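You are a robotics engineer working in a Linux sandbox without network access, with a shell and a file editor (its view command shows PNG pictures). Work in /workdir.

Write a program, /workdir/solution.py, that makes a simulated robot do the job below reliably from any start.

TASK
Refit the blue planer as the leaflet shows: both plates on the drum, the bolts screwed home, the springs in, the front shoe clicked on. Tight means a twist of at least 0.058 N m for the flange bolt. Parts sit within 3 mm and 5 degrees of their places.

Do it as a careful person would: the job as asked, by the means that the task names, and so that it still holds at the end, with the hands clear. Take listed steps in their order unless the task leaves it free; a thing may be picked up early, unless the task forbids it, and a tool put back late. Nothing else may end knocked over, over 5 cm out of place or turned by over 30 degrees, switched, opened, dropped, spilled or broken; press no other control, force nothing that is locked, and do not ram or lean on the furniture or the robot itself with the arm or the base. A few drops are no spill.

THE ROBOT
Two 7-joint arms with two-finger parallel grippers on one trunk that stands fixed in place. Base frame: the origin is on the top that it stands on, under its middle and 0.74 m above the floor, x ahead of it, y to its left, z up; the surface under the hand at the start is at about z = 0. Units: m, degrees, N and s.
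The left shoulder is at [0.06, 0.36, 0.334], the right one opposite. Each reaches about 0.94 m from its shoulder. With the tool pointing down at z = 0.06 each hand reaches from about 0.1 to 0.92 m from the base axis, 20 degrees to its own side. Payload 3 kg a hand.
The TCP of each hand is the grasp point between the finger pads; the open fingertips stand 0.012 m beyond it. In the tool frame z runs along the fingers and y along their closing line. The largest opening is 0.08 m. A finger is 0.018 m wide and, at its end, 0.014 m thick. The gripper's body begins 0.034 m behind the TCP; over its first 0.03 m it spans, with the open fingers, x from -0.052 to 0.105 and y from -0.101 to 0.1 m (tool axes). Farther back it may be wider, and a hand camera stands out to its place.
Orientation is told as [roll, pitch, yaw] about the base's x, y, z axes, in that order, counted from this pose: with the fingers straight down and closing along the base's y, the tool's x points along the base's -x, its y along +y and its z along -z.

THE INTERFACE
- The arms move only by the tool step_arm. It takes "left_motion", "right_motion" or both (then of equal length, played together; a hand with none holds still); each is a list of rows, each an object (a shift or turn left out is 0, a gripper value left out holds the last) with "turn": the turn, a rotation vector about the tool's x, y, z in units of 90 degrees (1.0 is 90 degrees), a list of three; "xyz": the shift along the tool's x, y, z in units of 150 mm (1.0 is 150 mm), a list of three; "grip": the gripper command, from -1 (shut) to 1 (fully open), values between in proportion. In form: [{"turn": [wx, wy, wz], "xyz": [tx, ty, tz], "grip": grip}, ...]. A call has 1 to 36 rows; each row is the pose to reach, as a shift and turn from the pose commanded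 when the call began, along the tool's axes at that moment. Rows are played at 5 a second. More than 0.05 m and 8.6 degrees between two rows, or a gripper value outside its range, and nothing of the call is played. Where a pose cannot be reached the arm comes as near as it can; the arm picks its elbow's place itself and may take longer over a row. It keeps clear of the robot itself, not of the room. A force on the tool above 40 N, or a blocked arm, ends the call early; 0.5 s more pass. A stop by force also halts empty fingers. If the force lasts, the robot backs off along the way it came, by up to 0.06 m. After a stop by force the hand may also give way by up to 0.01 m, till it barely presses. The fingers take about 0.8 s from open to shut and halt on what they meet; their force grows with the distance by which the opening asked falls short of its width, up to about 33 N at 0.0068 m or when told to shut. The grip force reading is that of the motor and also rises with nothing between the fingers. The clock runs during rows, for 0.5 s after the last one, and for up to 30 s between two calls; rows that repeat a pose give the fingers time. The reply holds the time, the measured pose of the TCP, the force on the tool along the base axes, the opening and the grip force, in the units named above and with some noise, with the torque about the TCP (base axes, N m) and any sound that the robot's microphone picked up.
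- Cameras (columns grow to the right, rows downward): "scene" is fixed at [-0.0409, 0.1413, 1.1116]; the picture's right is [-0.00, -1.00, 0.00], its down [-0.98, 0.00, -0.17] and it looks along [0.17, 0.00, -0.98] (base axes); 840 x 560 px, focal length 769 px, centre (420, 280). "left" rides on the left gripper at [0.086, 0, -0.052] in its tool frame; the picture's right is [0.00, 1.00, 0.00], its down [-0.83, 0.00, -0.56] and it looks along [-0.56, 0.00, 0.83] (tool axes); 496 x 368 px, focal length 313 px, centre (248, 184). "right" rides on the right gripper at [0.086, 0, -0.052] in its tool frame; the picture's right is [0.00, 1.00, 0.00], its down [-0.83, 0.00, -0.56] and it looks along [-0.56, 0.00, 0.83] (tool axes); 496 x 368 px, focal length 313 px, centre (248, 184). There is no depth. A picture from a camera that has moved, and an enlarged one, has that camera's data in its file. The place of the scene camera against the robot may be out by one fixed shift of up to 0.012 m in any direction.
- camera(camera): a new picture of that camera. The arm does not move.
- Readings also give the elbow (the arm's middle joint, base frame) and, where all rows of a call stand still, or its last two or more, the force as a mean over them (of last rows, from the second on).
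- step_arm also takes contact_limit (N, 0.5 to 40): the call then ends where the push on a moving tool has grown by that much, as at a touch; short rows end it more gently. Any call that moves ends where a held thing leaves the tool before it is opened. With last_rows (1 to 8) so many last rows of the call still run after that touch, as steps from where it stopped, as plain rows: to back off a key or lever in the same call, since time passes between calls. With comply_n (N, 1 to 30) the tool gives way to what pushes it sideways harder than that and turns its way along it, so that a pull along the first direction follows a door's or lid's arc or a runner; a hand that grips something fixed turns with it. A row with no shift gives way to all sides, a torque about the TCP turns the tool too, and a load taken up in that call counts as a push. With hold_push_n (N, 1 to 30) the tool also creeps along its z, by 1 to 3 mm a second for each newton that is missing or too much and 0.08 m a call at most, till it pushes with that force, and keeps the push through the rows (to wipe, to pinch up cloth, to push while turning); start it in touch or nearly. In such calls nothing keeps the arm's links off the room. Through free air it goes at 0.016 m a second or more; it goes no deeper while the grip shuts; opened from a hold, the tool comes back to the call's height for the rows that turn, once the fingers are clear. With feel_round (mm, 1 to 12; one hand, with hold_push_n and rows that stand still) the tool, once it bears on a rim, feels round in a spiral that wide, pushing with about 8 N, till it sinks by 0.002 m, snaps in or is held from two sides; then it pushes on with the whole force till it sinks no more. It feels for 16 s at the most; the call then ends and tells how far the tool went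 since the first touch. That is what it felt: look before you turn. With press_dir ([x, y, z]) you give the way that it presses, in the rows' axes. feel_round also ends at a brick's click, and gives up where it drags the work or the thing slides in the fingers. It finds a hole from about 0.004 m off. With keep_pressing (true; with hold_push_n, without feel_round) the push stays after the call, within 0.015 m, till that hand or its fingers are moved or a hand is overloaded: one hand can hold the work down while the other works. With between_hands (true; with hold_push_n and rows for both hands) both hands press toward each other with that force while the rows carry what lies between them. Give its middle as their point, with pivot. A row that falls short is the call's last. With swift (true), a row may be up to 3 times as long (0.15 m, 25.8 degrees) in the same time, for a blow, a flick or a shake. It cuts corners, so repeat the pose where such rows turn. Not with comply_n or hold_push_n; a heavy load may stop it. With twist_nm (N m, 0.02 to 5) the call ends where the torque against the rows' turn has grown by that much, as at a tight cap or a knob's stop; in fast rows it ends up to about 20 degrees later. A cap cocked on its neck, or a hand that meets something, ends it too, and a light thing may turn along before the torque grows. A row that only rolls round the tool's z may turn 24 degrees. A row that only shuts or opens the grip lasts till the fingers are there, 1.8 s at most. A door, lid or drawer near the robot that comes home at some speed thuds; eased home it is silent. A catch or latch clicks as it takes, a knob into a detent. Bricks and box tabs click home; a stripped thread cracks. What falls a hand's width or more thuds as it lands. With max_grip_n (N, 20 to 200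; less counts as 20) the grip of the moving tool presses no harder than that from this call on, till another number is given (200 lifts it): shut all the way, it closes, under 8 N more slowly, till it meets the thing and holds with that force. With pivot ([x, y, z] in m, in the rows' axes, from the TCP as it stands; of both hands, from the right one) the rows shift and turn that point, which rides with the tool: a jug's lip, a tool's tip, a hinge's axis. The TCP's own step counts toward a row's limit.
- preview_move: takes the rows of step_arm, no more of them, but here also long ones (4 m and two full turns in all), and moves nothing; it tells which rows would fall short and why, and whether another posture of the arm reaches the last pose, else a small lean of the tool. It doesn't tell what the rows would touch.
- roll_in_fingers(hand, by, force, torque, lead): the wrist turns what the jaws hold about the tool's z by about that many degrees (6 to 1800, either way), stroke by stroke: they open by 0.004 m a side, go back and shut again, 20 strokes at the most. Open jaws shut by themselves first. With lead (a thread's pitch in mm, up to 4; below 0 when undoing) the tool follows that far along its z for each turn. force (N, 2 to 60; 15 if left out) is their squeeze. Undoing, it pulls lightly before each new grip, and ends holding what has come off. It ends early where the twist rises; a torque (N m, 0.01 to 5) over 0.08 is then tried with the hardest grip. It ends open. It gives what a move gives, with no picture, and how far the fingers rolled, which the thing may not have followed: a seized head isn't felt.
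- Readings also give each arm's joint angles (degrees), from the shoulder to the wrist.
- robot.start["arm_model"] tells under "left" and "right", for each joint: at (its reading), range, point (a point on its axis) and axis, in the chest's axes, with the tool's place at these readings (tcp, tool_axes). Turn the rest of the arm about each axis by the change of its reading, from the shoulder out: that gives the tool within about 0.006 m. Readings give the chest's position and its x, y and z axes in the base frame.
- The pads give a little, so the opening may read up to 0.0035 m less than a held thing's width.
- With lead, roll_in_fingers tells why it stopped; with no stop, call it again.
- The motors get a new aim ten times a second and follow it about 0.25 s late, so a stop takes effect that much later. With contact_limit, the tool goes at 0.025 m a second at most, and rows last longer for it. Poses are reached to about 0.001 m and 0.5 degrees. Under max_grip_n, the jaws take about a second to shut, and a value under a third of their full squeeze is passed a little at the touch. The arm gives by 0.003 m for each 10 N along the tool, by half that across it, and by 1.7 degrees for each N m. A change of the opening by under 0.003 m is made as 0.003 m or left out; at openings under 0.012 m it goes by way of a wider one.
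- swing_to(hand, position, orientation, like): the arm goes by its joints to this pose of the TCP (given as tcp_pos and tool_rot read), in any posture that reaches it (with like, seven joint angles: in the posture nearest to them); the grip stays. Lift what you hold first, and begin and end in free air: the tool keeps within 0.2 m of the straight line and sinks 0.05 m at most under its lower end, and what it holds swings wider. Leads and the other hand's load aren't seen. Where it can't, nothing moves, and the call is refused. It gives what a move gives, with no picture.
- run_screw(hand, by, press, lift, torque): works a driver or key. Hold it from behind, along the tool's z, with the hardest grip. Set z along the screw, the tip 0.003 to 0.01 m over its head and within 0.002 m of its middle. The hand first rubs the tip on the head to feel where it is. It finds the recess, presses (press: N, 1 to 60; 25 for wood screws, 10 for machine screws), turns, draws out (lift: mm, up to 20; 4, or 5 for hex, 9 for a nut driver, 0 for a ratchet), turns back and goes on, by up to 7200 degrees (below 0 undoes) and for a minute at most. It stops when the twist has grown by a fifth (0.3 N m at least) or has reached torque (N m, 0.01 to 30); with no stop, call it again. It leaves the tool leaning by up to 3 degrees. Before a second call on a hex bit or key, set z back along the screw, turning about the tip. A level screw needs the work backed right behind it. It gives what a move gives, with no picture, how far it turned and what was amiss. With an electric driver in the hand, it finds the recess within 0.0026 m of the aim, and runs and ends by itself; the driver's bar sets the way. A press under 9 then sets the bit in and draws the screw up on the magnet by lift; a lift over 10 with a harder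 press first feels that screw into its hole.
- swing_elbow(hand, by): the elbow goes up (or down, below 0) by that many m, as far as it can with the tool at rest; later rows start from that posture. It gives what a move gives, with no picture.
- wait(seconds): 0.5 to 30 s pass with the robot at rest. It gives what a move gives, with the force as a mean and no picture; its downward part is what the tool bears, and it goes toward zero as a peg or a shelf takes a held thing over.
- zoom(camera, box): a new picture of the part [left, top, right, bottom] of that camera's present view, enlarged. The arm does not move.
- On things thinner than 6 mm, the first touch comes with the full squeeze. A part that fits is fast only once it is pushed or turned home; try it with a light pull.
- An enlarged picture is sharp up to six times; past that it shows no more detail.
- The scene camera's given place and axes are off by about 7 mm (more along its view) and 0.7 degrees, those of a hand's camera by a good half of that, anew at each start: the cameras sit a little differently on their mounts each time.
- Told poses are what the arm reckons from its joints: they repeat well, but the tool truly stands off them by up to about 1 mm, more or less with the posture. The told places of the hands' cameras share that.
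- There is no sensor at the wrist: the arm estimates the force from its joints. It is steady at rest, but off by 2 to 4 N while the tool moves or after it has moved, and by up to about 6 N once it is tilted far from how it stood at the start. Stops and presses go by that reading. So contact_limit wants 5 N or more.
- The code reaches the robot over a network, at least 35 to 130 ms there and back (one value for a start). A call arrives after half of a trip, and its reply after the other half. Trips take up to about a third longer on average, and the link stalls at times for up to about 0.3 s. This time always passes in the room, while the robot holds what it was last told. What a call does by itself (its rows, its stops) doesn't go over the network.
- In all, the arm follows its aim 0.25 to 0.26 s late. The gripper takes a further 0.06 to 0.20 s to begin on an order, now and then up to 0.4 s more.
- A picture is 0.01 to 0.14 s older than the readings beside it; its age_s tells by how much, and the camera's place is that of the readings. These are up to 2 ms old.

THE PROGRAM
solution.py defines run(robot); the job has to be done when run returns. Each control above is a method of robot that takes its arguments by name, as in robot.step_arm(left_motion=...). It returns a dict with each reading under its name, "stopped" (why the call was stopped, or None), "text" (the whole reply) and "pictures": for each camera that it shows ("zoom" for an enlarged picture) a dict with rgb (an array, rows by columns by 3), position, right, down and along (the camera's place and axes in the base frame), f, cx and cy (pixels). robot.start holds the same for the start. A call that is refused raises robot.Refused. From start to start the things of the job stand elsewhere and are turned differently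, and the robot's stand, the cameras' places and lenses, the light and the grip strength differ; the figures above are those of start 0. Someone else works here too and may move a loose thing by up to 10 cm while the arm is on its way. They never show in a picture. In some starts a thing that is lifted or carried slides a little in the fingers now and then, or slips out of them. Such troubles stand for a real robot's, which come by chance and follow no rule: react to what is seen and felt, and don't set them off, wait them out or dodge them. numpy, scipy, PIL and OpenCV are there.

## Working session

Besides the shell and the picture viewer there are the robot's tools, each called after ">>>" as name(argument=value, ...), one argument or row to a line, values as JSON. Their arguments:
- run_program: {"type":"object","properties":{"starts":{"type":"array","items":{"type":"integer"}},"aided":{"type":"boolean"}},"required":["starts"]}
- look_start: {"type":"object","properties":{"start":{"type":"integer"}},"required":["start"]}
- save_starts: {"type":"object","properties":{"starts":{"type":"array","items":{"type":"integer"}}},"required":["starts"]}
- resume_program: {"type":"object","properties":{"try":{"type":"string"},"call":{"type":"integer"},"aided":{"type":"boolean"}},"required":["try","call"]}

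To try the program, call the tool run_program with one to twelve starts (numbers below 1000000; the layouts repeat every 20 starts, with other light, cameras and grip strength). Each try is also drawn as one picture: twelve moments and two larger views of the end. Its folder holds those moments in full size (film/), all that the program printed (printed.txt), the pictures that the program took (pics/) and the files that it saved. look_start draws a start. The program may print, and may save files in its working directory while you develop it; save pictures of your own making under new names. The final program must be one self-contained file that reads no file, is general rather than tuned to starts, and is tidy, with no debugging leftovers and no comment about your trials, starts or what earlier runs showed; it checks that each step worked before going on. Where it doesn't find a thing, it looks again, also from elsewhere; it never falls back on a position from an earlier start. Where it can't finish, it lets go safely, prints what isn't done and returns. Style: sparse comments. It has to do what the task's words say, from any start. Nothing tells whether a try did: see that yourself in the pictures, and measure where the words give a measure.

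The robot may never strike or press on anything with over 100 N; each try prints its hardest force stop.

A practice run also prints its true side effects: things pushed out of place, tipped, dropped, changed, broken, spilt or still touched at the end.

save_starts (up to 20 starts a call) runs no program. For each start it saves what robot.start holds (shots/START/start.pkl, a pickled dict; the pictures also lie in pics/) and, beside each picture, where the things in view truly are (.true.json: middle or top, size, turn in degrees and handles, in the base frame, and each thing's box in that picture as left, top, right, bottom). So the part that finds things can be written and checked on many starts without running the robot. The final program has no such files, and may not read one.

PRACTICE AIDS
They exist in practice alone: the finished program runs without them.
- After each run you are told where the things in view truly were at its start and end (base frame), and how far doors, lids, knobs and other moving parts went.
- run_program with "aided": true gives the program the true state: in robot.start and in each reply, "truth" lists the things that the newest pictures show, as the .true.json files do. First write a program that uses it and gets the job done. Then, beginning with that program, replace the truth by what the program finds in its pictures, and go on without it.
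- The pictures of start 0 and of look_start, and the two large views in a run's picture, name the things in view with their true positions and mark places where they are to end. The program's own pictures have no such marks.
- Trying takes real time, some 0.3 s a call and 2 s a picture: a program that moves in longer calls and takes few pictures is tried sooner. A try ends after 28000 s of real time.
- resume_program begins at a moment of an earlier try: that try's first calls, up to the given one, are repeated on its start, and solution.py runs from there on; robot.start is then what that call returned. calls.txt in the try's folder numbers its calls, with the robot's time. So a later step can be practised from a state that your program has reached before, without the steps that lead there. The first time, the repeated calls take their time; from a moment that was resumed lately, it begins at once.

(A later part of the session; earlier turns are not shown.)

```bash
cd /workdir && cat src/04_* src/05_* src/06_* src/07_*
```

```text
# ---------------------------------------------------------------- arm model

class Linkage:
    """Kinematics of one arm, and balls that enclose its links; base is the base frame's pose."""

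    def __init__(self, start, side):
        model = start['arm_model'][side]
        chest = pose(start['chest axes'], start['chest position'])
        self.side, self.base = 1 if side == 'left' else -1, np.eye(4)
        self.zero, self.range = np.array(model['at'], float), np.array(model['range'], float)
        self.points = carry(chest, np.array(model['point']) * 1000)
        self.axes = unit(np.array(model['axis']) @ chest[:3, :3].T)
        self.tool = chest @ pose(model['tool_axes'], model['tcp'])

    def frames(self, q):
        T, points, axes = self.base, np.empty((7, 3)), np.empty((7, 3))
        for i, (point, axis, turn) in enumerate(zip(self.points, self.axes, q - self.zero)):
            points[i], axes[i] = T[:3, :3] @ point + T[:3, 3], T[:3, :3] @ axis
            step = np.eye(4)
            step[:3, :3] = cv2.Rodrigues(axis * math.radians(turn))[0]
            step[:3, 3] = point - step[:3, :3] @ point
            T = T @ step
        return points, axes, T @ self.tool

    def solve(self, goal, q, rounds=40):
        """Joint angles near q that reach the goal, or None."""
        q = np.array(q, float)
        for _ in range(rounds):
            points, axes, T = self.frames(q)
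            error = np.r_[(goal[:3, 3] - T[:3, 3]) / 400, cv2.Rodrigues(goal[:3, :3] @ T[:3, :3].T)[0].ravel()]
            size = np.linalg.norm(error)
            if size < 2e-3:
                return q
            J = np.vstack([np.cross(axes, T[:3, 3] - points).T / 400, axes.T])
            q += np.degrees(J.T @ np.linalg.solve(J @ J.T + 1e-3 * np.eye(6), error * min(1, 0.4 / size)))
            q = q.clip(self.range[:, 0], self.range[:, 1])
        return None

    def postures(self, goal):
        """Postures with the elbow up or swung a little that reach the goal."""
        wrist = carry(inv(self.base) @ goal, [0, 0, -207]) - self.points[1]
        for swing in (0, 25, -25, 55, -55):
            q = np.array([-self.side * heading(wrist) - swing, 10, swing, 125, 0, 50, 0])
            _, axes, T = self.frames(q)
            roll = untwist(inv(T) @ aligned(goal, 2, T[:3, 2]))[5] * (axes[6] @ T[:3, 2])
            middle = self.range[6].mean()
            q[6] = np.clip((roll - middle + 180) % 360 - 180 + middle, *self.range[6])
            q = self.solve(goal, q)
            if q is not None:
                yield q

    def slack(self, q):
        """The way left to the nearest joint limit; the elbow's bend is the same in every posture and needs less."""
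        return (np.minimum(q - self.range[:, 0], self.range[:, 1] - q) + [0, 0, 0, 7, 0, 0, 0]).min()

    def balls(self, q):
        """Rows of x, y, z, radius for the column with the upper arm, the forearm with the wrist, and the hand."""
        p, a, T = self.frames(q)
        foot = self.base @ at(*self.points[1, :2])
        upper, fore, z = unit(p[2] - p[1]), a[4] * -self.side, T[:3, 2]
        column = [(carry(foot, [x, 0, h]), r) for x, h, r in ((0, 20, 78), (-70, 40, 92), (0, 100, 66), (0, 170, 60))]
        column += [(foot[:3, 3] + 245 * UP - 40 * a[1], 62), (p[1] + 68 * a[1], 64), (p[1] - 68 * a[1], 64),
                   (p[1] + 80 * upper + 40 * a[1], 62), (p[1] + 160 * upper, 60), (p[1] + 230 * upper, 60)]
        arm = [(p[3] + 50 * a[3], 62), (p[3] - 50 * a[3], 62)]
        arm += [(p[4] - t * fore - s * a[5], r) for t, s, r in (
            (320, 0, 62), (260, 0, 60), (200, 10, 58), (145, 55, 48), (95, 78, 44), (45, 84, 46), (0, 82, 52),
            (0, 40, 52), (0, 0, 52))]
        arm += [(p[6] - t * z, 49) for t in (145, 110, 75, 40)]
        arm += [(p[6] - 22 * z + 55 * unit(T[:3, 0] + self.side * T[:3, 1]), 30)]
        hand = [(carry(T, [0, y, -68]), 36) for y in (-72, -36, 0, 36, 72)]
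        hand += [(carry(T, [90, 0, z]), 21) for z in (-56, -74)] + [(carry(T, [-32, 0, -62]), 28), (T[:3, 3], 25)]
        return [np.array([np.r_[c, r] for c, r in rows]) for rows in (column, arm, hand)]


# ---------------------------------------------------------------- one arm and its camera

class Hand:
    """Poses are in the base frame at first, and in the planer's frame once that is found."""

    def __init__(self, robot, side):
        self.robot, self.side = robot, side
        self.linkage = Linkage(robot.start, side)
        picture = robot.start['pictures'][side]
        self.f, self.frame = picture['f'], np.array(picture['rgb'].shape[1::-1], float)
        self.mount, self.told_mount, self.offsets, self.calibrated = MOUNT, MOUNT, [], False
        self.bias = np.zeros(3)
        self.read(robot.start)
        self.aim = self.tool

    def rebase(self, planer):
        self.linkage.base, self.tool, self.aim = (inv(planer) @ T for T in (self.linkage.base, self.tool, self.aim))

    def read(self, reply):
        side, told = self.side, np.eye(4)
        told[:3, :3] = Rotation.from_euler('xyz', reply[side + '_tool_rot'], degrees=True).as_matrix()
        told[:3, 3] = np.array(reply[side + '_tcp_pos']) * 1000
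        self.tool = at(*-self.bias) @ self.linkage.base @ told @ DOWN
        self.q = np.array(reply[side + '_joint angles'], float)
        self.opening, self.squeeze = reply[side + '_opening'] * 1000, reply[side + '_grip_force']
        self.force = np.array(reply[side + '_ft_force'], float)
        self.stopped, self.text = reply['stopped'], reply['text']

    def rows(self, path, opening=None):
        grip = {} if opening is None else {'grip': float(np.clip(opening / 40 - 1, -1, 1))}
        steps = [untwist(inv(self.aim) @ T) for T in path]
        return {self.side + '_motion': [{'xyz': (v[:3] / 150).tolist(), 'turn': (v[3:] / 90).tolist(), **grip}
                                        for v in steps]}

    def play(self, path, opening=None, **options):
        """Run through the poses; True unless the call was stopped."""
        for i in range(0, len(path), 36):
            part = path[i:i + 36]
            self.read(self.robot.step_arm(**self.rows(part, opening), **options))
            self.aim = self.tool if self.stopped or 'hold_push_n' in options else part[-1]
            if self.stopped:
                return False
        return True

    def reaches(self, vias):
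        return self.side + ' hand would fall short' not in self.robot.preview_move(**self.rows(vias))

    def has_posture(self, goal):
        reply = self.robot.preview_move(**self.rows([goal]))
        return self.side + ' hand would fall short' not in reply or 'another posture' in reply['text']

    def move(self, *vias, speed=150, opening=None):
        """Straight through free air, made good once if the arm ends off the goal."""
        goal = vias[-1]
        for _ in range(2):
            if not self.play(polyline(self.aim, vias, speed / 5, 7.5) + [goal], opening):
                raise Trouble(f'the {self.side} arm was stopped: {self.stopped}')
            length, turn = gap(self.tool, goal)
            if length < 1.5 and turn < 0.8:
                return
            self.aim, vias = self.tool, [goal]
        if length > 4 or turn > 2:
            raise Trouble(f'the {self.side} arm fell short')

    def feel(self, goal, limit=6, speed=12):
        """Slowly toward the goal; True if something was touched on the way."""
        return not self.play(polyline(self.aim, [goal], speed / 5, 3) + [goal], contact_limit=limit)

    def feel_round(self, reach):
        """Press down lightly and feel round for a hole."""
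        self.play([self.aim] * 2, hold_push_n=5, feel_round=reach, press_dir=(-self.aim[2, :3]).tolist())

    def wipe(self, shift):
        """Move across while pressing down lightly."""
        self.play(polyline(self.aim, [at(*shift) @ self.aim], 2, 3), hold_push_n=6, press_dir=(-self.aim[2, :3]).tolist())

    def grip(self, opening):
        self.play([self.aim] * 2, opening)

    def roll(self, by, torque):
        """One stroke on a screw's head; True if the torque was reached."""
        self.read(self.robot.roll_in_fingers(hand=self.side, by=by, force=15, torque=torque, lead=1))
        self.aim = self.tool
        return 'torque asked' in (self.stopped or '')

    def swing(self, q):
        goal = self.linkage.frames(q)[2]
        told = inv(self.linkage.base) @ goal @ DOWN
        turn = Rotation.from_matrix(told[:3, :3]).as_euler('xyz', degrees=True)
        self.read(self.robot.swing_to(hand=self.side, position=(told[:3, 3] / 1000).tolist(),
                                      orientation=turn.tolist(), like=q.tolist()))
        self.aim = self.tool
        if self.stopped:
            raise Trouble(f'the {self.side} arm was stopped: {self.stopped}')

    def swings(self, *postures):
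        with suppress(self.robot.Refused):
            for q in postures:
                self.swing(q)
            return True
        return False

    def look(self, points=None, margin=0.0):
        """A picture, enlarged to the given points and a margin round them."""
        if points is None:
            picture = self.robot.camera(camera=self.side)['pictures'][self.side]
        else:
            seen = carry(inv(self.tool @ self.mount), np.atleast_2d(points))
            depth = seen[:, 2:].clip(30)
            uv = self.frame / 2 + self.f * seen[:, :2] / depth
            low, high = (uv - margin * self.f / depth).min(0), (uv + margin * self.f / depth).max(0)
            half = self.frame / 2 * np.clip(((high - low) / self.frame).max(), 1 / 6, 1)
            middle = np.clip((low + high) / 2, half, self.frame - half)
            window = np.r_[middle - half, middle + half].round().astype(int).tolist()
            picture = self.robot.zoom(camera=self.side, box=window)['pictures']['zoom']
        told = self.linkage.base @ pose([picture[k] for k in ('right', 'down', 'along')], picture['position'])
        if not self.calibrated:
            self.offsets.append((inv(self.tool @ MOUNT) @ told)[2, 3])
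            self.told_mount = MOUNT @ at(z=np.mean(self.offsets))
        view = View(picture, self, told, self.opening)
        if self.calibrated:
            # A picture's pose is steadier than the tool's reading.
            self.bias += 0.5 * (self.tool - view.tool)[:3, 3]
            self.aim = self.tool = view.tool
        return view


def facing(target, distance, yaw, pitch=34.25):
    """The tool's pose whose camera looks at the target; the default pitch looks straight down."""
    turn = rz(yaw) @ ry(pitch) @ DOWN @ MOUNT
    turn[:3, 3] = target - distance * turn[:3, 2]
    return turn @ inv(MOUNT)

# ---------------------------------------------------------------- finding the planer, setting the cameras right

def pad_terms(views, mount):
    return [(view, PADS[s], lambda x, s=s, view=view: inv(mount(x)) @ at(y=s * view.opening / 2), [])
            for view in views for s in (-1, 1)]


def mount_from_fingers(view):
    """The camera's place on the hand, from one whole picture of the open fingers."""
    steps = np.arange(-14, 14.1, 0.7)
    shifts = box(steps, steps, steps[::2])
    worth = sum(view.agreement(pad, place(None), shifts, [], 1.0) for _, pad, place, _ in pad_terms([view], lambda _: MOUNT))
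    mount = MOUNT @ at(*-shifts[worth.argmax()])
    return mount @ at(*refine(pad_terms([view], lambda x: mount @ at(*x)), [2, 2, 2], (1.0, 0.6)))


def find_planer(view):
    """The planer's pose in a picture from above, and how well it fits."""
    middle = view.on_level(view.centre, -BENCH)
    steps = np.arange(-330, 331, 7.0)
    spots = box(middle[0] + steps, middle[1] + steps, (-BENCH,))
    spots = spots[view.inside(view.pixels(spots))]
    C, found = inv(view.camera), []
    for yaw in range(0, 360, 5):
        worth = view.agreement(PLANER, C @ at(*middle) @ rz(yaw), (spots - middle) @ C[:3, :3].T, [], 7, 80)
        found.append((worth.max(), at(*spots[worth.argmax()]) @ rz(yaw)))
    found.sort(key=lambda f: -f[0])
    return max((fit(PLANER, T, [view], [5, 5, 5, 1e-3, 1e-3, 3], (7, 5, 3, 2)) for _, T in found[:6]), key=lambda f: f[1])


def calibrate(hand, planer, finger_views, planer_views):
    """Set the hand's camera mount; give the planer's pose as this arm reckons it, and the worst fit."""
    start, terms, seen = hand.mount, [], []
    for k, view in enumerate(planer_views):
        T = inv(view.camera) @ planer
        T = view.camera @ at(*view.slide(PLANER, T, view.fingers(), 9)) @ T
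        seen.append(inv(view.camera) @ fit(PLANER, T, [view], [3, 3, 6, 1, 1, 1], (2.5, 1.5, 0.8))[0])

        def place(x, k=k, view=view):
            return inv(view.tool @ twist(x[12 + 6 * k:18 + 6 * k]) @ start @ twist(x[:6])) @ planer @ twist(x[6:12])
        terms.append((view, PLANER, place, view.fingers()))
    sigma = np.array([1.5] * 3 + [0.5] * 3 + [10, 10, 10, 0.1, 0.1, 3] + ([0.25] * 3 + [0.08] * 3) * len(seen))
    pads = pad_terms(finger_views, lambda x: start @ twist(x[:6]))
    x = least_squares(lambda x: np.concatenate([2 * untwist(inv(t[2](x)) @ T) for t, T in zip(terms, seen)] + [
        x / sigma, 3 * (start @ twist(x[:6]) @ inv(start))[:3, 3]]), np.zeros(len(sigma))).x
    x = refine(terms + pads, sigma, (1.2, 0.8, 0.5, 0.5), x)
    hand.mount = start @ twist(x[:6])
    fingers = sorted(view.support(pad, place(x)) for view, pad, place, _ in pads)[-2:]
    return planer @ twist(x[6:12]), min(fingers + [view.support(PLANER, place(x), b) for view, _, place, b in terms])


# ---------------------------------------------------------------- moving about

# Left to the leaflets, the wall and the work at the next place.
KEEP_OUT = np.array([(100, 500, 30, 700, -50), (145, 500, 30, 700, 115), (145, 500, -900, -250, 115),
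                     (320, 900, -900, 700, 500), (-190, 145, -900, -322, -85)])
# The mast between the arms and its foot, in the base frame.
MAST = np.array([(-0.16 * z, 0, z, 20) for z in range(110, 900, 30)], float)
MAST_FOOT = np.array([(-130, 73, -27, 27, 106), (-54, 54, -54, 54, 55)], float)
BODY = skin([np.vstack([box((-17, 17), (-98, 98), (-34,)), box((-19, 19), (-101, 101), (-45,)),
                        box((-21, 21), (-100, 100), (-112,))]),
             box((-52, -20), (-17, 17), (-81, -43)), box((71, 107), (-14, 14), (-84, -46)),
             np.vstack([box((80,), (-5, 5), (-80, -68)), box((20,), (-5, 5), (-106, -94))])], 7)
TIPS = {side: skin(finger_solids(side), 2.5) for side in (-1, 1)}
HIGH, SWING_HEIGHT = 75, 200
PARKING = np.array([(0, -20, 0, 125, 0, 75, 0), (-70, -20, 0, 125, 0, 75, 0), (-155, 0, 0, 125, 0, 55, 0)], float)
WAYS = sorted(product(range(-150, 181, 30), (34.25, 17, 0, 50, -15)),
              key=lambda way: abs(way[1] - 34.25) + 0.15 * abs(way[0]) + 0.3 * abs(way[1]))


def outside(points, blocks):
    """By how much each point lies beside and above each block."""
    x, y, z = points.T[:3, :, None]
    return np.array([np.maximum(blocks[:, 0] - x, x - blocks[:, 1]), np.maximum(blocks[:, 2] - y, y - blocks[:, 3]),
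                     z - blocks[:, 4]])


def apart(a, b):
    return (np.linalg.norm(a[:, None, :3] - b[:, :3], axis=2) - a[:, 3:] - b[:, 3]).min()


def over(balls, blocks):
    return (np.linalg.norm(outside(balls, blocks).clip(0), axis=0) - balls[:, 3:]).min()


def room(tool, opening, things=()):
    """The hand's clearance, up to 10 mm; its body counts as 4 mm larger, a height under its fingers threefold."""
    fingers = np.vstack([TIPS[s] + [0, s * opening / 2, 0] for s in (-1, 1)])
    blocks, least = np.vstack([FIXTURES, KEEP_OUT]), 10.0
    for points, extra, weight in ((carry(tool, fingers), 0, 3), (carry(tool, BODY), 4, 1)):
        low, high = points.min(0) - 14, points.max(0) + 14
        near = blocks[(blocks[:, ::2][:, :2] < high[:2]).all(1) & (blocks[:, [1, 3, 4]] > low).all(1)]
        least = min(least, (outside(points, near) * [[[1]], [[1]], [[weight]]]).max(0).min(initial=99) - extra)
        for thing in things:
            local = carry(inv(thing.pose), points)
            local = local[np.linalg.norm(local, axis=1) < thing.kind.radius + 14]
            least = min(least, thing.kind.shape.distance(local).min(initial=99) - extra)
    return least


class Cell:
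    """Both arms, of which one works while the other stands turned away."""

    def __init__(self, robot):
        self.robot, self.things = robot, []
        self.hands = {side: Hand(robot, side) for side in ('left', 'right')}
        self.hand, self.parked = None, set()

    def fits(self, q, slack=5):
        linkage = self.hand.linkage
        if q is None or linkage.slack(q) < slack:
            return False
        column, arm, hand = linkage.balls(q)
        other = next(h for h in self.hands.values() if h is not self.hand)
        others = np.vstack(other.linkage.balls(other.q))
        others[:, :3] = carry(linkage.base @ inv(other.linkage.base), others[:, :3])
        moving = np.vstack([arm, hand])
        local = np.c_[carry(inv(linkage.base), moving[:, :3]), moving[:, 3]]
        return (over(arm, np.vstack([FIXTURES, KEEP_OUT])) > 5 and over(local, MAST_FOOT) > 5
                and apart(local, MAST) > -4 and apart(moving, others) > 24 and apart(moving[7:], column) > 30)

    def follow(self, q, start, vias):
        """The posture in which a straight move through the vias would end, or None."""
        for T in polyline(start, vias, 60, 20):
            q = self.hand.linkage.solve(T, q)
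            if not self.fits(q):
                return None
        return q

    def postures(self, goal, then=()):
        """Postures high over the goal from which the arm gets down to it and on through further poses."""
        for q in self.hand.linkage.postures(goal):
            if self.fits(q, 10) and self.follow(q, goal, then) is not None:
                q = self.follow(q, goal, [raised(goal, SWING_HEIGHT)])
                if q is not None:
                    yield q

    def can_reach(self, goal, then=()):
        return next(self.postures(goal, then), None) is not None

    def travel(self, goal, then=(), opening=None):
        """Up, across and down to the goal, in a posture that also serves for the poses to follow."""
        hand = self.hand
        for height in (HIGH, SWING_HEIGHT):
            vias = [raised(hand.aim, height), raised(goal, height), goal]
            free = all(room(T, 80) > 9 for T in polyline(vias[0], vias[1:2], 40, 15))
            if free and self.follow(hand.q, hand.aim, [*vias, *then]) is not None and hand.reaches([*vias, *then]):
                return hand.move(*vias, opening=opening)
        high = raised(goal, SWING_HEIGHT)
        if all(hand.has_posture(T) for T in (goal, high)):
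            hand.move(raised(hand.aim, SWING_HEIGHT))
            for q in islice(self.postures(goal, then), 2):
                if (hand.swings(q) or hand.swings(PARKING[0], q)) and hand.reaches([high, goal, *then]):
                    return hand.move(high, goal, opening=opening)
        raise NoWay(f'the {hand.side} arm finds no way there')

    def use(self, side):
        """Turn the other arm away and bring this one out."""
        for hand in sorted(self.hands.values(), key=lambda h: h.side == side):
            if hand.side != side and hand.side not in self.parked:
                if hand is self.hand:
                    hand.move(raised(hand.aim, SWING_HEIGHT))
                for q in PARKING:
                    hand.swing(q)
                self.parked.add(hand.side)
            elif hand.side == side and side in self.parked:
                for q in PARKING[1::-1]:
                    hand.swing(q)
                self.parked.remove(side)
        self.hand = self.hands[side]

    def view(self, target, margin, distance=180, unlike=(), ways=WAYS):
        """A picture of the target from the first yaw and pitch that is free and differs from earlier views."""
        for extra, (yaw, pitch) in product((0, 100), ways):
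            goal = facing(target, distance + extra, yaw, pitch)
            eye = (goal @ MOUNT)[:3, 3]
            if (all(angle(eye - target, v.camera[:3, 3] - target) > 27 for v in unlike)
                    and outside(np.linspace(target, eye, 30)[4:], FIXTURES).max(0).min() > 2
                    and room(goal, 80, self.things) > 9 and self.can_reach(goal)):
                with suppress(NoWay):
                    self.travel(goal)
                    return self.hand.look(target, margin)
        raise NoWay('there is no way to look there')

    def bring_out(self, side):
        """Make this arm the working one, with its camera set right against the planer."""
        self.use(side)
        hand = self.hand
        if hand.calibrated:
            return
        hand.grip(80)
        known = [h for h in self.hands.values() if h.calibrated]
        if known:
            hand.rebase(inv(known[0].linkage.base))
        else:
            hand.rebase(self.seek_planer())
        for attempt in range(3):
            self.travel(facing(np.array([-60, 60 * attempt, 0]), 380, 0))
            hand.mount = mount_from_fingers(hand.look())
            fingers = [hand.look(carry(hand.tool @ at(y=40 * s), PADS[s].points), 3) for s in (-1, 1)]
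            aside = -80 * hand.linkage.side
            views = [self.view(np.array([0, -15, 0]), 62, 180 + 20 * attempt, ways=ways) for ways in (
                [(0, 34), (aside, 34)], [(0, 0), (aside / 2, 0)], [(aside, 10), (-aside, 10)])]
            planer, worth = calibrate(hand, np.eye(4), fingers, views)
            if worth > 0.4:
                hand.rebase(planer)
                hand.calibrated = True
                return
        raise Trouble(f'the {side} camera could not be set right')

    def seek_planer(self):
        hand = self.hand
        for x, y in ((300, 30), (380, -120), (380, 180), (520, 30)):
            q = next(hand.linkage.postures(facing(np.array([x, y, 0]), 550, 0)), None)
            if q is not None:
                hand.swing(q)
                view = hand.look()
                hand.mount = mount_from_fingers(view)
                planer, worth = find_planer(view)
                if worth > 0.45:
                    return planer
        raise Trouble('the planer was not found')
```

```bash
cd /workdir && sed -n 28,68p src/02_models.py; cat src/08_* src/09_*
```

```text
FINGERS = {s: Shape([], hidden=finger_solids(s)) for s in (-1, 1)}
PADS = {s: Shape([], lines=[(a, b, (1, 0, 0)) for a, b in PAD_LINES * [1, s, 1]], step=0.5) for s in (-1, 1)}
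MOUNT = at(86.4, 0, -52.1) @ ry(-34.25) @ rz(90)


# What stands round the drum: x from, to, y from, to, and the top.
FIXTURES = np.array([
    (-3000, 3000, -3000, 3000, BENCH),
    (-164, -100, 95, 277, -146), (-158.5, -106, 114, 156, -128.2), (-165, -101, 182, 194, -132),
    (-165, -101, 234, 246, -132), (-168.5, -97, -133, 3.6, -146), (-166.4, -99, -108.8, -68.8, -119.5),
    (-166, -99, -44.7, -16.6, -142.5), (-84, 84, -101, 225, -133.5), (-57, 57, -73, -39, -23),
    (-38.9, 38.9, -84.8, -28, FRONT), (-41, 41, -28, -20, -3.1), (-41, 41, -20, 26, 0),
    (-40.5, 40.5, 25.9, 191.7, SOLE), (-66.5, -50, -22.5, 116, -3), (-51, -41, -31, 131, 4),
    (41, 51, -23, 42, 4), (41, 75, 42, 125, 4),
    (-25, 25, 190, 228, -10)])
STATION = Shape([], hidden=[box(b[:2], b[2:4], (b[4] - 30, b[4])) for b in FIXTURES[1:]])


class Kind:
    """A sort of part. Its origin is the middle of its top; it is gripped across y, depth mm deep."""

    def __init__(self, name, shape, symmetry, height, width, depth, grain, least, rests, tray):
        self.name, self.shape, self.symmetry, self.height, self.width = name, shape, symmetry, height, width
        self.depth, self.grain, self.least, self.tray = depth, grain, least, np.array([-133, tray, -140])
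        self.middle, self.round = np.array([0, 0, -height / 2]), symmetry < 90
        self.radius = np.linalg.norm(shape.corners, axis=1).max()
        self.rests = [R @ at(*-self.middle) for R in rests]


def turned(R, stop, step):
    return [rz(a) @ R for a in np.arange(0, stop, step)]


def plate(name, width, height):
    holes = [(x, 0, 3.46) for x in HOLES] + [(x, 7, 2.25) for x in (-13.5, 13.5)]
    shape = Shape([box((-39.55, 39.55), (-width / 2, width / 2), (-height, 0))], [(x, y, 0, r, 1) for x, y, r in holes])
    return Kind(name, shape, 360, height, width, height + 2, 2.5, 0.7, turned(np.eye(4), 360, 5), 185)


def bolt():
    recess = lathe([(3.4, 0)], sides=6)


# ---------------------------------------------------------------- finding the parts

def floors(point, within=0.0):
    """The heights of all that stands under a point."""
    return FIXTURES[outside(point[None], FIXTURES)[:2, 0].max(0) < within, 4]


def settled(kind, T, views):
    """A part that stands about upright is taken as upright; a spring's turns look alike, so the floor sets its height."""
    thing = Thing(kind, T, views)
    if thing.tilt < (8 if kind is SPRING else 2.5):
        T = aligned(T @ at(*kind.middle), 2, UP) @ at(*-kind.middle)
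        rises = floors(thing.middle) + kind.height - T[2, 3]
        rises = rises[(rises > -4.5) & (rises < 2)] if kind is SPRING else ()
        thing.pose = at(z=min(rises, default=0)) @ T
    return thing


class Scout(Cell):
    """Keeps a list of the parts seen, and of the places on the bench not yet searched."""

    def __init__(self, robot):
        super().__init__(robot)
        self.unseen = None

    def forget(self):
        self.things, self.unseen = [thing for thing in self.things if thing.seated], None

    def besides(self, thing):
        return [other for other in self.things if other is not thing.real]

    def others(self, but=None):
        return [(STATION, np.eye(4), -1)] + [(t.kind.shape, t.pose, 0) for t in self.things if t is not but]

    def on_bench(self, points):
        blocks = np.vstack([FIXTURES[FIXTURES[:, 4] > -100], KEEP_OUT])
        feet = [(*hand.linkage.points[1, :2], 135) for hand in self.hands.values()] + [(15, 0, 60)]
        local = carry(inv(self.hand.linkage.base), points)
        return ((outside(points, blocks)[:2].max(0).min(1) > 0)
                & np.all([np.hypot(local[:, 0] - x, local[:, 1] - y) > r for x, y, r in feet], axis=0))

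    def pair(self, spot, margin):
        first = self.view(spot, margin)
        return [first, self.view(spot, margin, unlike=[first])]

    def examine(self, eye, spot, length):
        """The part that a patch of this length, seen from the eye, turns out to be."""
        ray = (spot - eye) / (spot - eye)[2]
        spot = spot + ray * (max(floors(spot, 6).max() + 2, -138) - spot[2])
        views, found = self.pair(spot, min(length, 100) / 2 + 11), []
        for kind in (SPRING, BOLT) if length < 40 else (SETTING, CLAMP, SHOE):
            steps = span(max(4 + 2 * kind.grain, length / 2 - kind.radius / 2 - 20 * (length > 40)), kind.grain)
            shifts = box(steps, steps, span(14, kind.grain))
            shifts += shifts[:, 2:] * (ray - UP)
            T, worth = best_of(kind, views, [at(*spot) @ R for R in kind.rests], shifts, self.others())
            found.append((worth, settled(kind, T, views)))
            if kind is SPRING and worth > 1:
                break
        worth, thing = max(found, key=lambda f: f[0])
        return thing if worth > 1 else None

    def scan(self, spot, follow=True):
        """Look at the bench round a spot and examine every patch that no known part explains."""
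        view = self.view(spot, 90, 320)
        self.unseen = self.unseen[~view.inside(view.pixels(self.unseen), 30)]
        mask = unlike_wood(view)
        for _ in range(10):
            for thing in self.things:
                mask &= ~cover(view, thing.corners, 3)
            found = [f for f in patches(view, mask) if f[1] < 150 and self.on_bench(f[0][None])[0]]
            if not found:
                return
            middle, length, outline = found[0]
            known = len(self.things)
            with suppress(NoWay):
                if view.inside(outline, 1).all():
                    thing = self.examine(view.camera[:3, 3], middle, length)
                    if thing and all(np.linalg.norm(thing.middle - t.middle) > 8 for t in self.things):
                        self.things.append(thing)
                elif follow:
                    self.scan(middle, False)
            if len(self.things) == known:
                mask &= cv2.fillConvexPoly(np.ones(mask.shape, np.uint8), outline, 0) > 0

    def seek(self, kind):
        """The loose parts of a kind; the bench is searched outward from their tray till there is one."""
        if self.unseen is None:
            spots = kind.tray + box(span(210, 30) + 30, span(480, 30), (0,))
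            self.unseen = spots[self.on_bench(spots) & (np.abs(spots[:, 1] - 40) < 370)]
        while True:
            loose = [thing for thing in self.things if thing.kind is kind and not thing.seated]
            if loose:
                return loose
            if not len(self.unseen):
                raise Trouble(f'no {kind.name} was found')
            nearest = np.linalg.norm(self.unseen - kind.tray, axis=1).argmin()
            spot, self.unseen = self.unseen[nearest], np.delete(self.unseen, nearest, 0)
            with suppress(NoWay):
                self.scan(spot)

    def look_again(self, thing):
        """Make sure from where the hand is that the part has not moved, and sharpen its pose."""
        kind = thing.kind
        view = self.hand.look(thing.corners, 6)
        T, worth = polish(kind, thing.pose, [view], self.others(thing))
        if worth < 0.75 or gap(T, thing.pose)[0] > 2.5 + kind.grain:
            raise Trouble(f'the {kind.name} is no longer where it was')
        T, _ = polish(kind, thing.pose, [view, *thing.views], self.others(thing))
        thing.pose = settled(kind, T, ()).pose

    def inspect(self, kind, seat):
        """The part that lies on or near this seat, if there is one."""
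        views = self.pair(carry(seat, kind.middle / 2), min(kind.radius, 40) + 6)
        steps = span(3 * kind.grain, kind.grain)
        poses = [seat @ rz(a) for a in {BOLT: range(0, 60, 10), SPRING: range(0, 360, 60)}.get(kind, (0, 4, -4))]
        T, worth = best_of(kind, views, poses, box(steps, steps, span(5, kind.grain) + 3), self.others())
        return Thing(kind, T, views) if worth > 1 else None

    def register(self, hidden):
        """Take out what the arm's reckoning is off by in this posture."""
        view = self.hand.look(box((-42, 42), (-70, 50), (0,)))
        others = [(thing.kind.shape, thing.pose, 0.7) for thing in [*self.things, hidden]]
        T, worth = fit(PLANER, np.eye(4), [view], [0.3, 0.3, 0.1, 1e-3, 1e-3, 1e-3], (1.2, 0.7, 0.4), others)
        if worth > 0.3 and np.linalg.norm(T[:3, 3]) < 1.5:
            self.hand.rebase(T)


# ---------------------------------------------------------------- handling the parts

TIP_PROFILE = np.array([(8.8, 3.6), (7.4, 7.1), (3.8, 8.6)])
HOVER, SPREAD, FLANGE, TIGHT = 32, 23.4, 14, 0.1


def leaning(tilt, depth):
    """The tool's pose over a part's top, tilted about the closing line, with the fingers reaching this deep."""
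    a = math.radians(abs(tilt))
    return at(z=(TIP_PROFILE @ [math.sin(a), math.cos(a)]).max() - depth) @ ry(tilt) @ DOWN @ at(z=-3.4)


def swerve(tool):
    """How far the tool is from pointing down with its camera toward the robot."""
    return angle(tool[:3, 2], -UP) + 0.06 * abs(heading(-tool[:3, 0]))


class Grip:
    """A way to take a part: the tool's pose, the part's pose in the shut hand and its width there."""

    def __init__(self, thing, tool, held, width, cost):
        self.thing, self.kind, self.tool, self.held, self.width, self.cost = thing, thing.kind, tool, held, width, cost
        self.opening, self.on_hex = width, thing.kind is BOLT and width == BOLT.width


def grips(thing, plain=False):
    """The ways to take a part, the least awkward first."""
    kind, found = thing.kind, []
    ends, width, depth = [np.eye(4)], kind.width, kind.depth
    yaws, tilts = range(0, 360, min(kind.symmetry, 180)), range(-30, 31, 10)
    # Closing fingers turn a bolt onto its flats and right a spring, so these may be met askew.
    skews, asides, shorts = {
        BOLT: ([(0, 0), (0, 9), (0, -9), (0, 18), (0, -18)], (0,), (0, 1.5)),
        SPRING: ([(0, 0), (6, 0), (-6, 0), (12, 0), (-12, 0)], (0, 2, -2), (0, 1.5)),
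    }.get(kind, ([(0, 0)], (0, 7, -7, 14, -14), (0, 1, 2.4)))
    if plain and kind.round:
        skews, asides, shorts = [skews[0], *skews[3:]], (0,), (0,)
    if thing.lying:
        tilts, skews, asides, shorts = range(-150, 151, 5), [(0, 0)], span(5, 1), (0,)
        if kind is BOLT:
            width, depth = FLANGE, 11.3
        else:
            ends.append(at(z=-kind.height) @ rx(180))
    for end in ends:
        if thing.lying:
            yaws = heading((thing.pose @ end)[2]) + np.array([0, 180])
        for yaw, tilt, (roll, spin), aside, short in product(yaws, tilts, skews, asides, shorts):
            hold = at(x=aside) @ leaning(tilt, depth - short)
            tool = thing.pose @ end @ rz(yaw + spin) @ at(z=-3) @ rx(roll) @ at(z=3) @ hold
            if -tool[2, 2] > 0.67:
                cost = (0.3 * swerve(tool) + 0.5 * abs(tilt) + abs(roll) + 0.3 * abs(spin)
                        + 30 * abs(aside) / kind.radius + 6 * short)
                found.append(Grip(thing, tool, inv(rz(yaw) @ hold), width, cost))
    return sorted(found, key=lambda grip: grip.cost)


def entries(kind, seat):
    """The poses in which a part is let go: plates lean to clear the rear sole, bolts stand on their thread."""
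    if kind in PLATES:
        edge = at(0, -kind.width / 2, -kind.height)
        return [seat @ edge @ rx(17) @ inv(edge)]
    return [at(z=BOLT_TRAVEL * (kind is BOLT)) @ seat @ rz(a) for a in range(0, 360, 15 if kind.round else 180)]


def turning(tool, axis, by, step=15):
    """Poses that turn the tool about an upright line through a point."""
    count = max(1, math.ceil(abs(by) / step))
    return [at(*axis) @ rz(by * (i + 1) / count) @ at(*-axis) @ tool for i in range(count)]


class Porter(Scout):
    """Takes parts up and sets them down."""

    def __init__(self, robot):
        super().__init__(robot)
        self.taken = None

    def roomy(self, ways, tiers=((7, 2.0), (5.5, 1.0), (4, 0.2))):
        """The grips that leave the hand room, the roomiest first, one for each way of turning the tool."""
        seen = set()
        for (spare, least), grip in product(tiers, ways):
            turn = (grip.thing, *grip.tool[:3, :3].round(1).ravel())
            if turn not in seen and room(grip.tool, grip.width + spare, self.besides(grip.thing)) > least:
                seen.add(turn)
                grip.opening = grip.width + spare
                yield grip

    def settings(self, grip, goals):
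        """Tool poses that bring the held part to one of the goals, each with the poses to follow."""
        short = at(z={BOLT: 0 if grip.on_hex else 1.5, SPRING: 3, SHOE: 2}.get(grip.kind, 7))
        for tool in sorted((T @ inv(grip.held) for T in goals), key=lambda T: swerve(rz(-30 * grip.on_hex) @ T)):
            then = [tool] + (turning(tool, (tool @ grip.held)[:3, 3], -60) if grip.on_hex else [])
            if (-tool[2, 2] > 0.6 and all(room(short @ T, grip.width + 4, self.besides(grip.thing)) > 0.5 for T in then)
                    and self.can_reach(at(z=HOVER) @ tool, then)):
                yield tool, then

    def serves(self, grip, goals):
        return (any(-(T @ inv(grip.held))[2, 2] > 0.6 for T in goals)
                and self.can_reach(at(z=HOVER) @ grip.tool, [grip.tool]) and any(self.settings(grip, goals)))

    def holds(self, grip):
        return -3.5 < self.hand.opening - grip.width < 1.5

    def pick(self, grip):
        hand, thing = self.hand, grip.thing
        before = Thing(thing.kind, thing.pose)
        self.look_again(thing)
        moved = at(*thing.middle - before.middle) if thing.kind.round else thing.pose @ inv(before.pose)
        tool = grip.tool = moved @ grip.tool
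        hand.move(at(z=thing.kind.depth + 8) @ tool, speed=60, opening=grip.opening)
        if hand.feel(tool, 6, 20) and hand.tool[2, 3] - tool[2, 3] > 2:
            raise Trouble(f'the fingers met something on their way to the {thing.kind.name}')
        hand.grip(0)
        if not self.holds(grip):
            raise Trouble(f'the {thing.kind.name} was not gripped')
        self.things.remove(thing)
        self.taken = tool
        hand.move(at(z=HOVER) @ hand.aim, speed=40)

    def in_hand(self, grip):
        """The part's pose in the fingers."""
        hand, kind, held = self.hand, grip.kind, grip.held
        if not self.holds(grip):
            raise Trouble(f'the {kind.name} has left the fingers')
        view = hand.look(carry(hand.tool @ held, kind.shape.corners), 5)
        view, pad = view.suited(kind.shape, carry(hand.tool @ held, kind.middle)), at(z=9)

        def place(x):
            return inv(hand.mount) @ pad @ twist(x) @ inv(pad) @ held

        x = refine([(view, kind.shape, place, view.fingers())], [0.3, 0.1, 0.3, 0.5, 1, 0.5],
                   kind.grain * np.array([0.7, 0.4, 0.25, 0.15]))
        self.note = x, view.support(kind.shape, place(x), view.fingers()) / kind.least
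        return hand.mount @ place(x)

    def insert(self, grip, goals):
        """Set the held part down and let go of it; a bolt that is held by its head is started on its thread."""
        hand, kind = self.hand, grip.kind
        tool, then = next(self.settings(grip, goals), (None, None))
        if tool is None:
            raise NoWay(f'the {kind.name} cannot be set down')
        part = tool @ grip.held
        self.travel(at(z=HOVER + 10 * (kind is SHOE)) @ tool, then)
        held = self.in_hand(grip)
        self.register(Thing(kind, hand.tool @ held))
        tool = part @ inv(held)
        clear, short = {BOLT: (9, 2.5), SPRING: (12, 5), SHOE: (30, 5)}.get(kind, (11, 8))
        hand.move(at(z=clear) @ tool, speed=60)
        hand.feel(at(z=-2) @ tool, 5.5, 10)
        if hand.tool[2, 3] - tool[2, 3] > short and kind not in PLATES:
            hand.feel_round(3)
        if hand.tool[2, 3] - tool[2, 3] > short:
            raise Trouble(f'the {kind.name} did not go in')
        if grip.on_hex:
            hand.move(at(z=-1) @ hand.aim)
            hand.play(turning(hand.aim, part[:3, 3], -60, 7.5))
        hand.grip(grip.width + 4)
        self.taken = None
        hand.move(hand.aim @ at(z=-HOVER) if kind in PLATES else at(z=HOVER) @ hand.aim, speed=50)

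    def bring(self, things, goals):
        """Carry one of the parts to one of the goals; False if there is no way to."""
        ways = sorted((grip for thing in things for grip in grips(thing)), key=lambda grip: grip.cost)
        for grip in islice((grip for grip in self.roomy(ways) if self.serves(grip, goals)), 12):
            if self.approach(grip.tool, [], grip.opening + 14 * grip.kind.round):
                self.pick(grip)
                self.insert(grip, goals)
                return True
        return False

    def approach(self, tool, then, opening):
        """Go to a place just over the tool's pose; False if there is no way to."""
        with suppress(NoWay):
            self.travel(at(z=HOVER) @ tool, [tool, *then], opening)
            return True
        return False

    def recover(self):
        """Put back what is held, draw the hand up and forget where the loose parts were."""
        hand, taken, self.taken = self.hand, self.taken, None
        with suppress(Trouble, self.robot.Refused):
            hand.aim = hand.tool
            if taken is not None and hand.opening > 2:
                hand.move(at(z=HOVER) @ hand.aim, speed=50)
                self.travel(at(z=HOVER) @ taken)
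                hand.feel(taken, 6, 20)
            hand.grip(max(hand.opening, 12) + 4)
            hand.move(at(z=HOVER) @ hand.aim, speed=50)
        self.forget()
```

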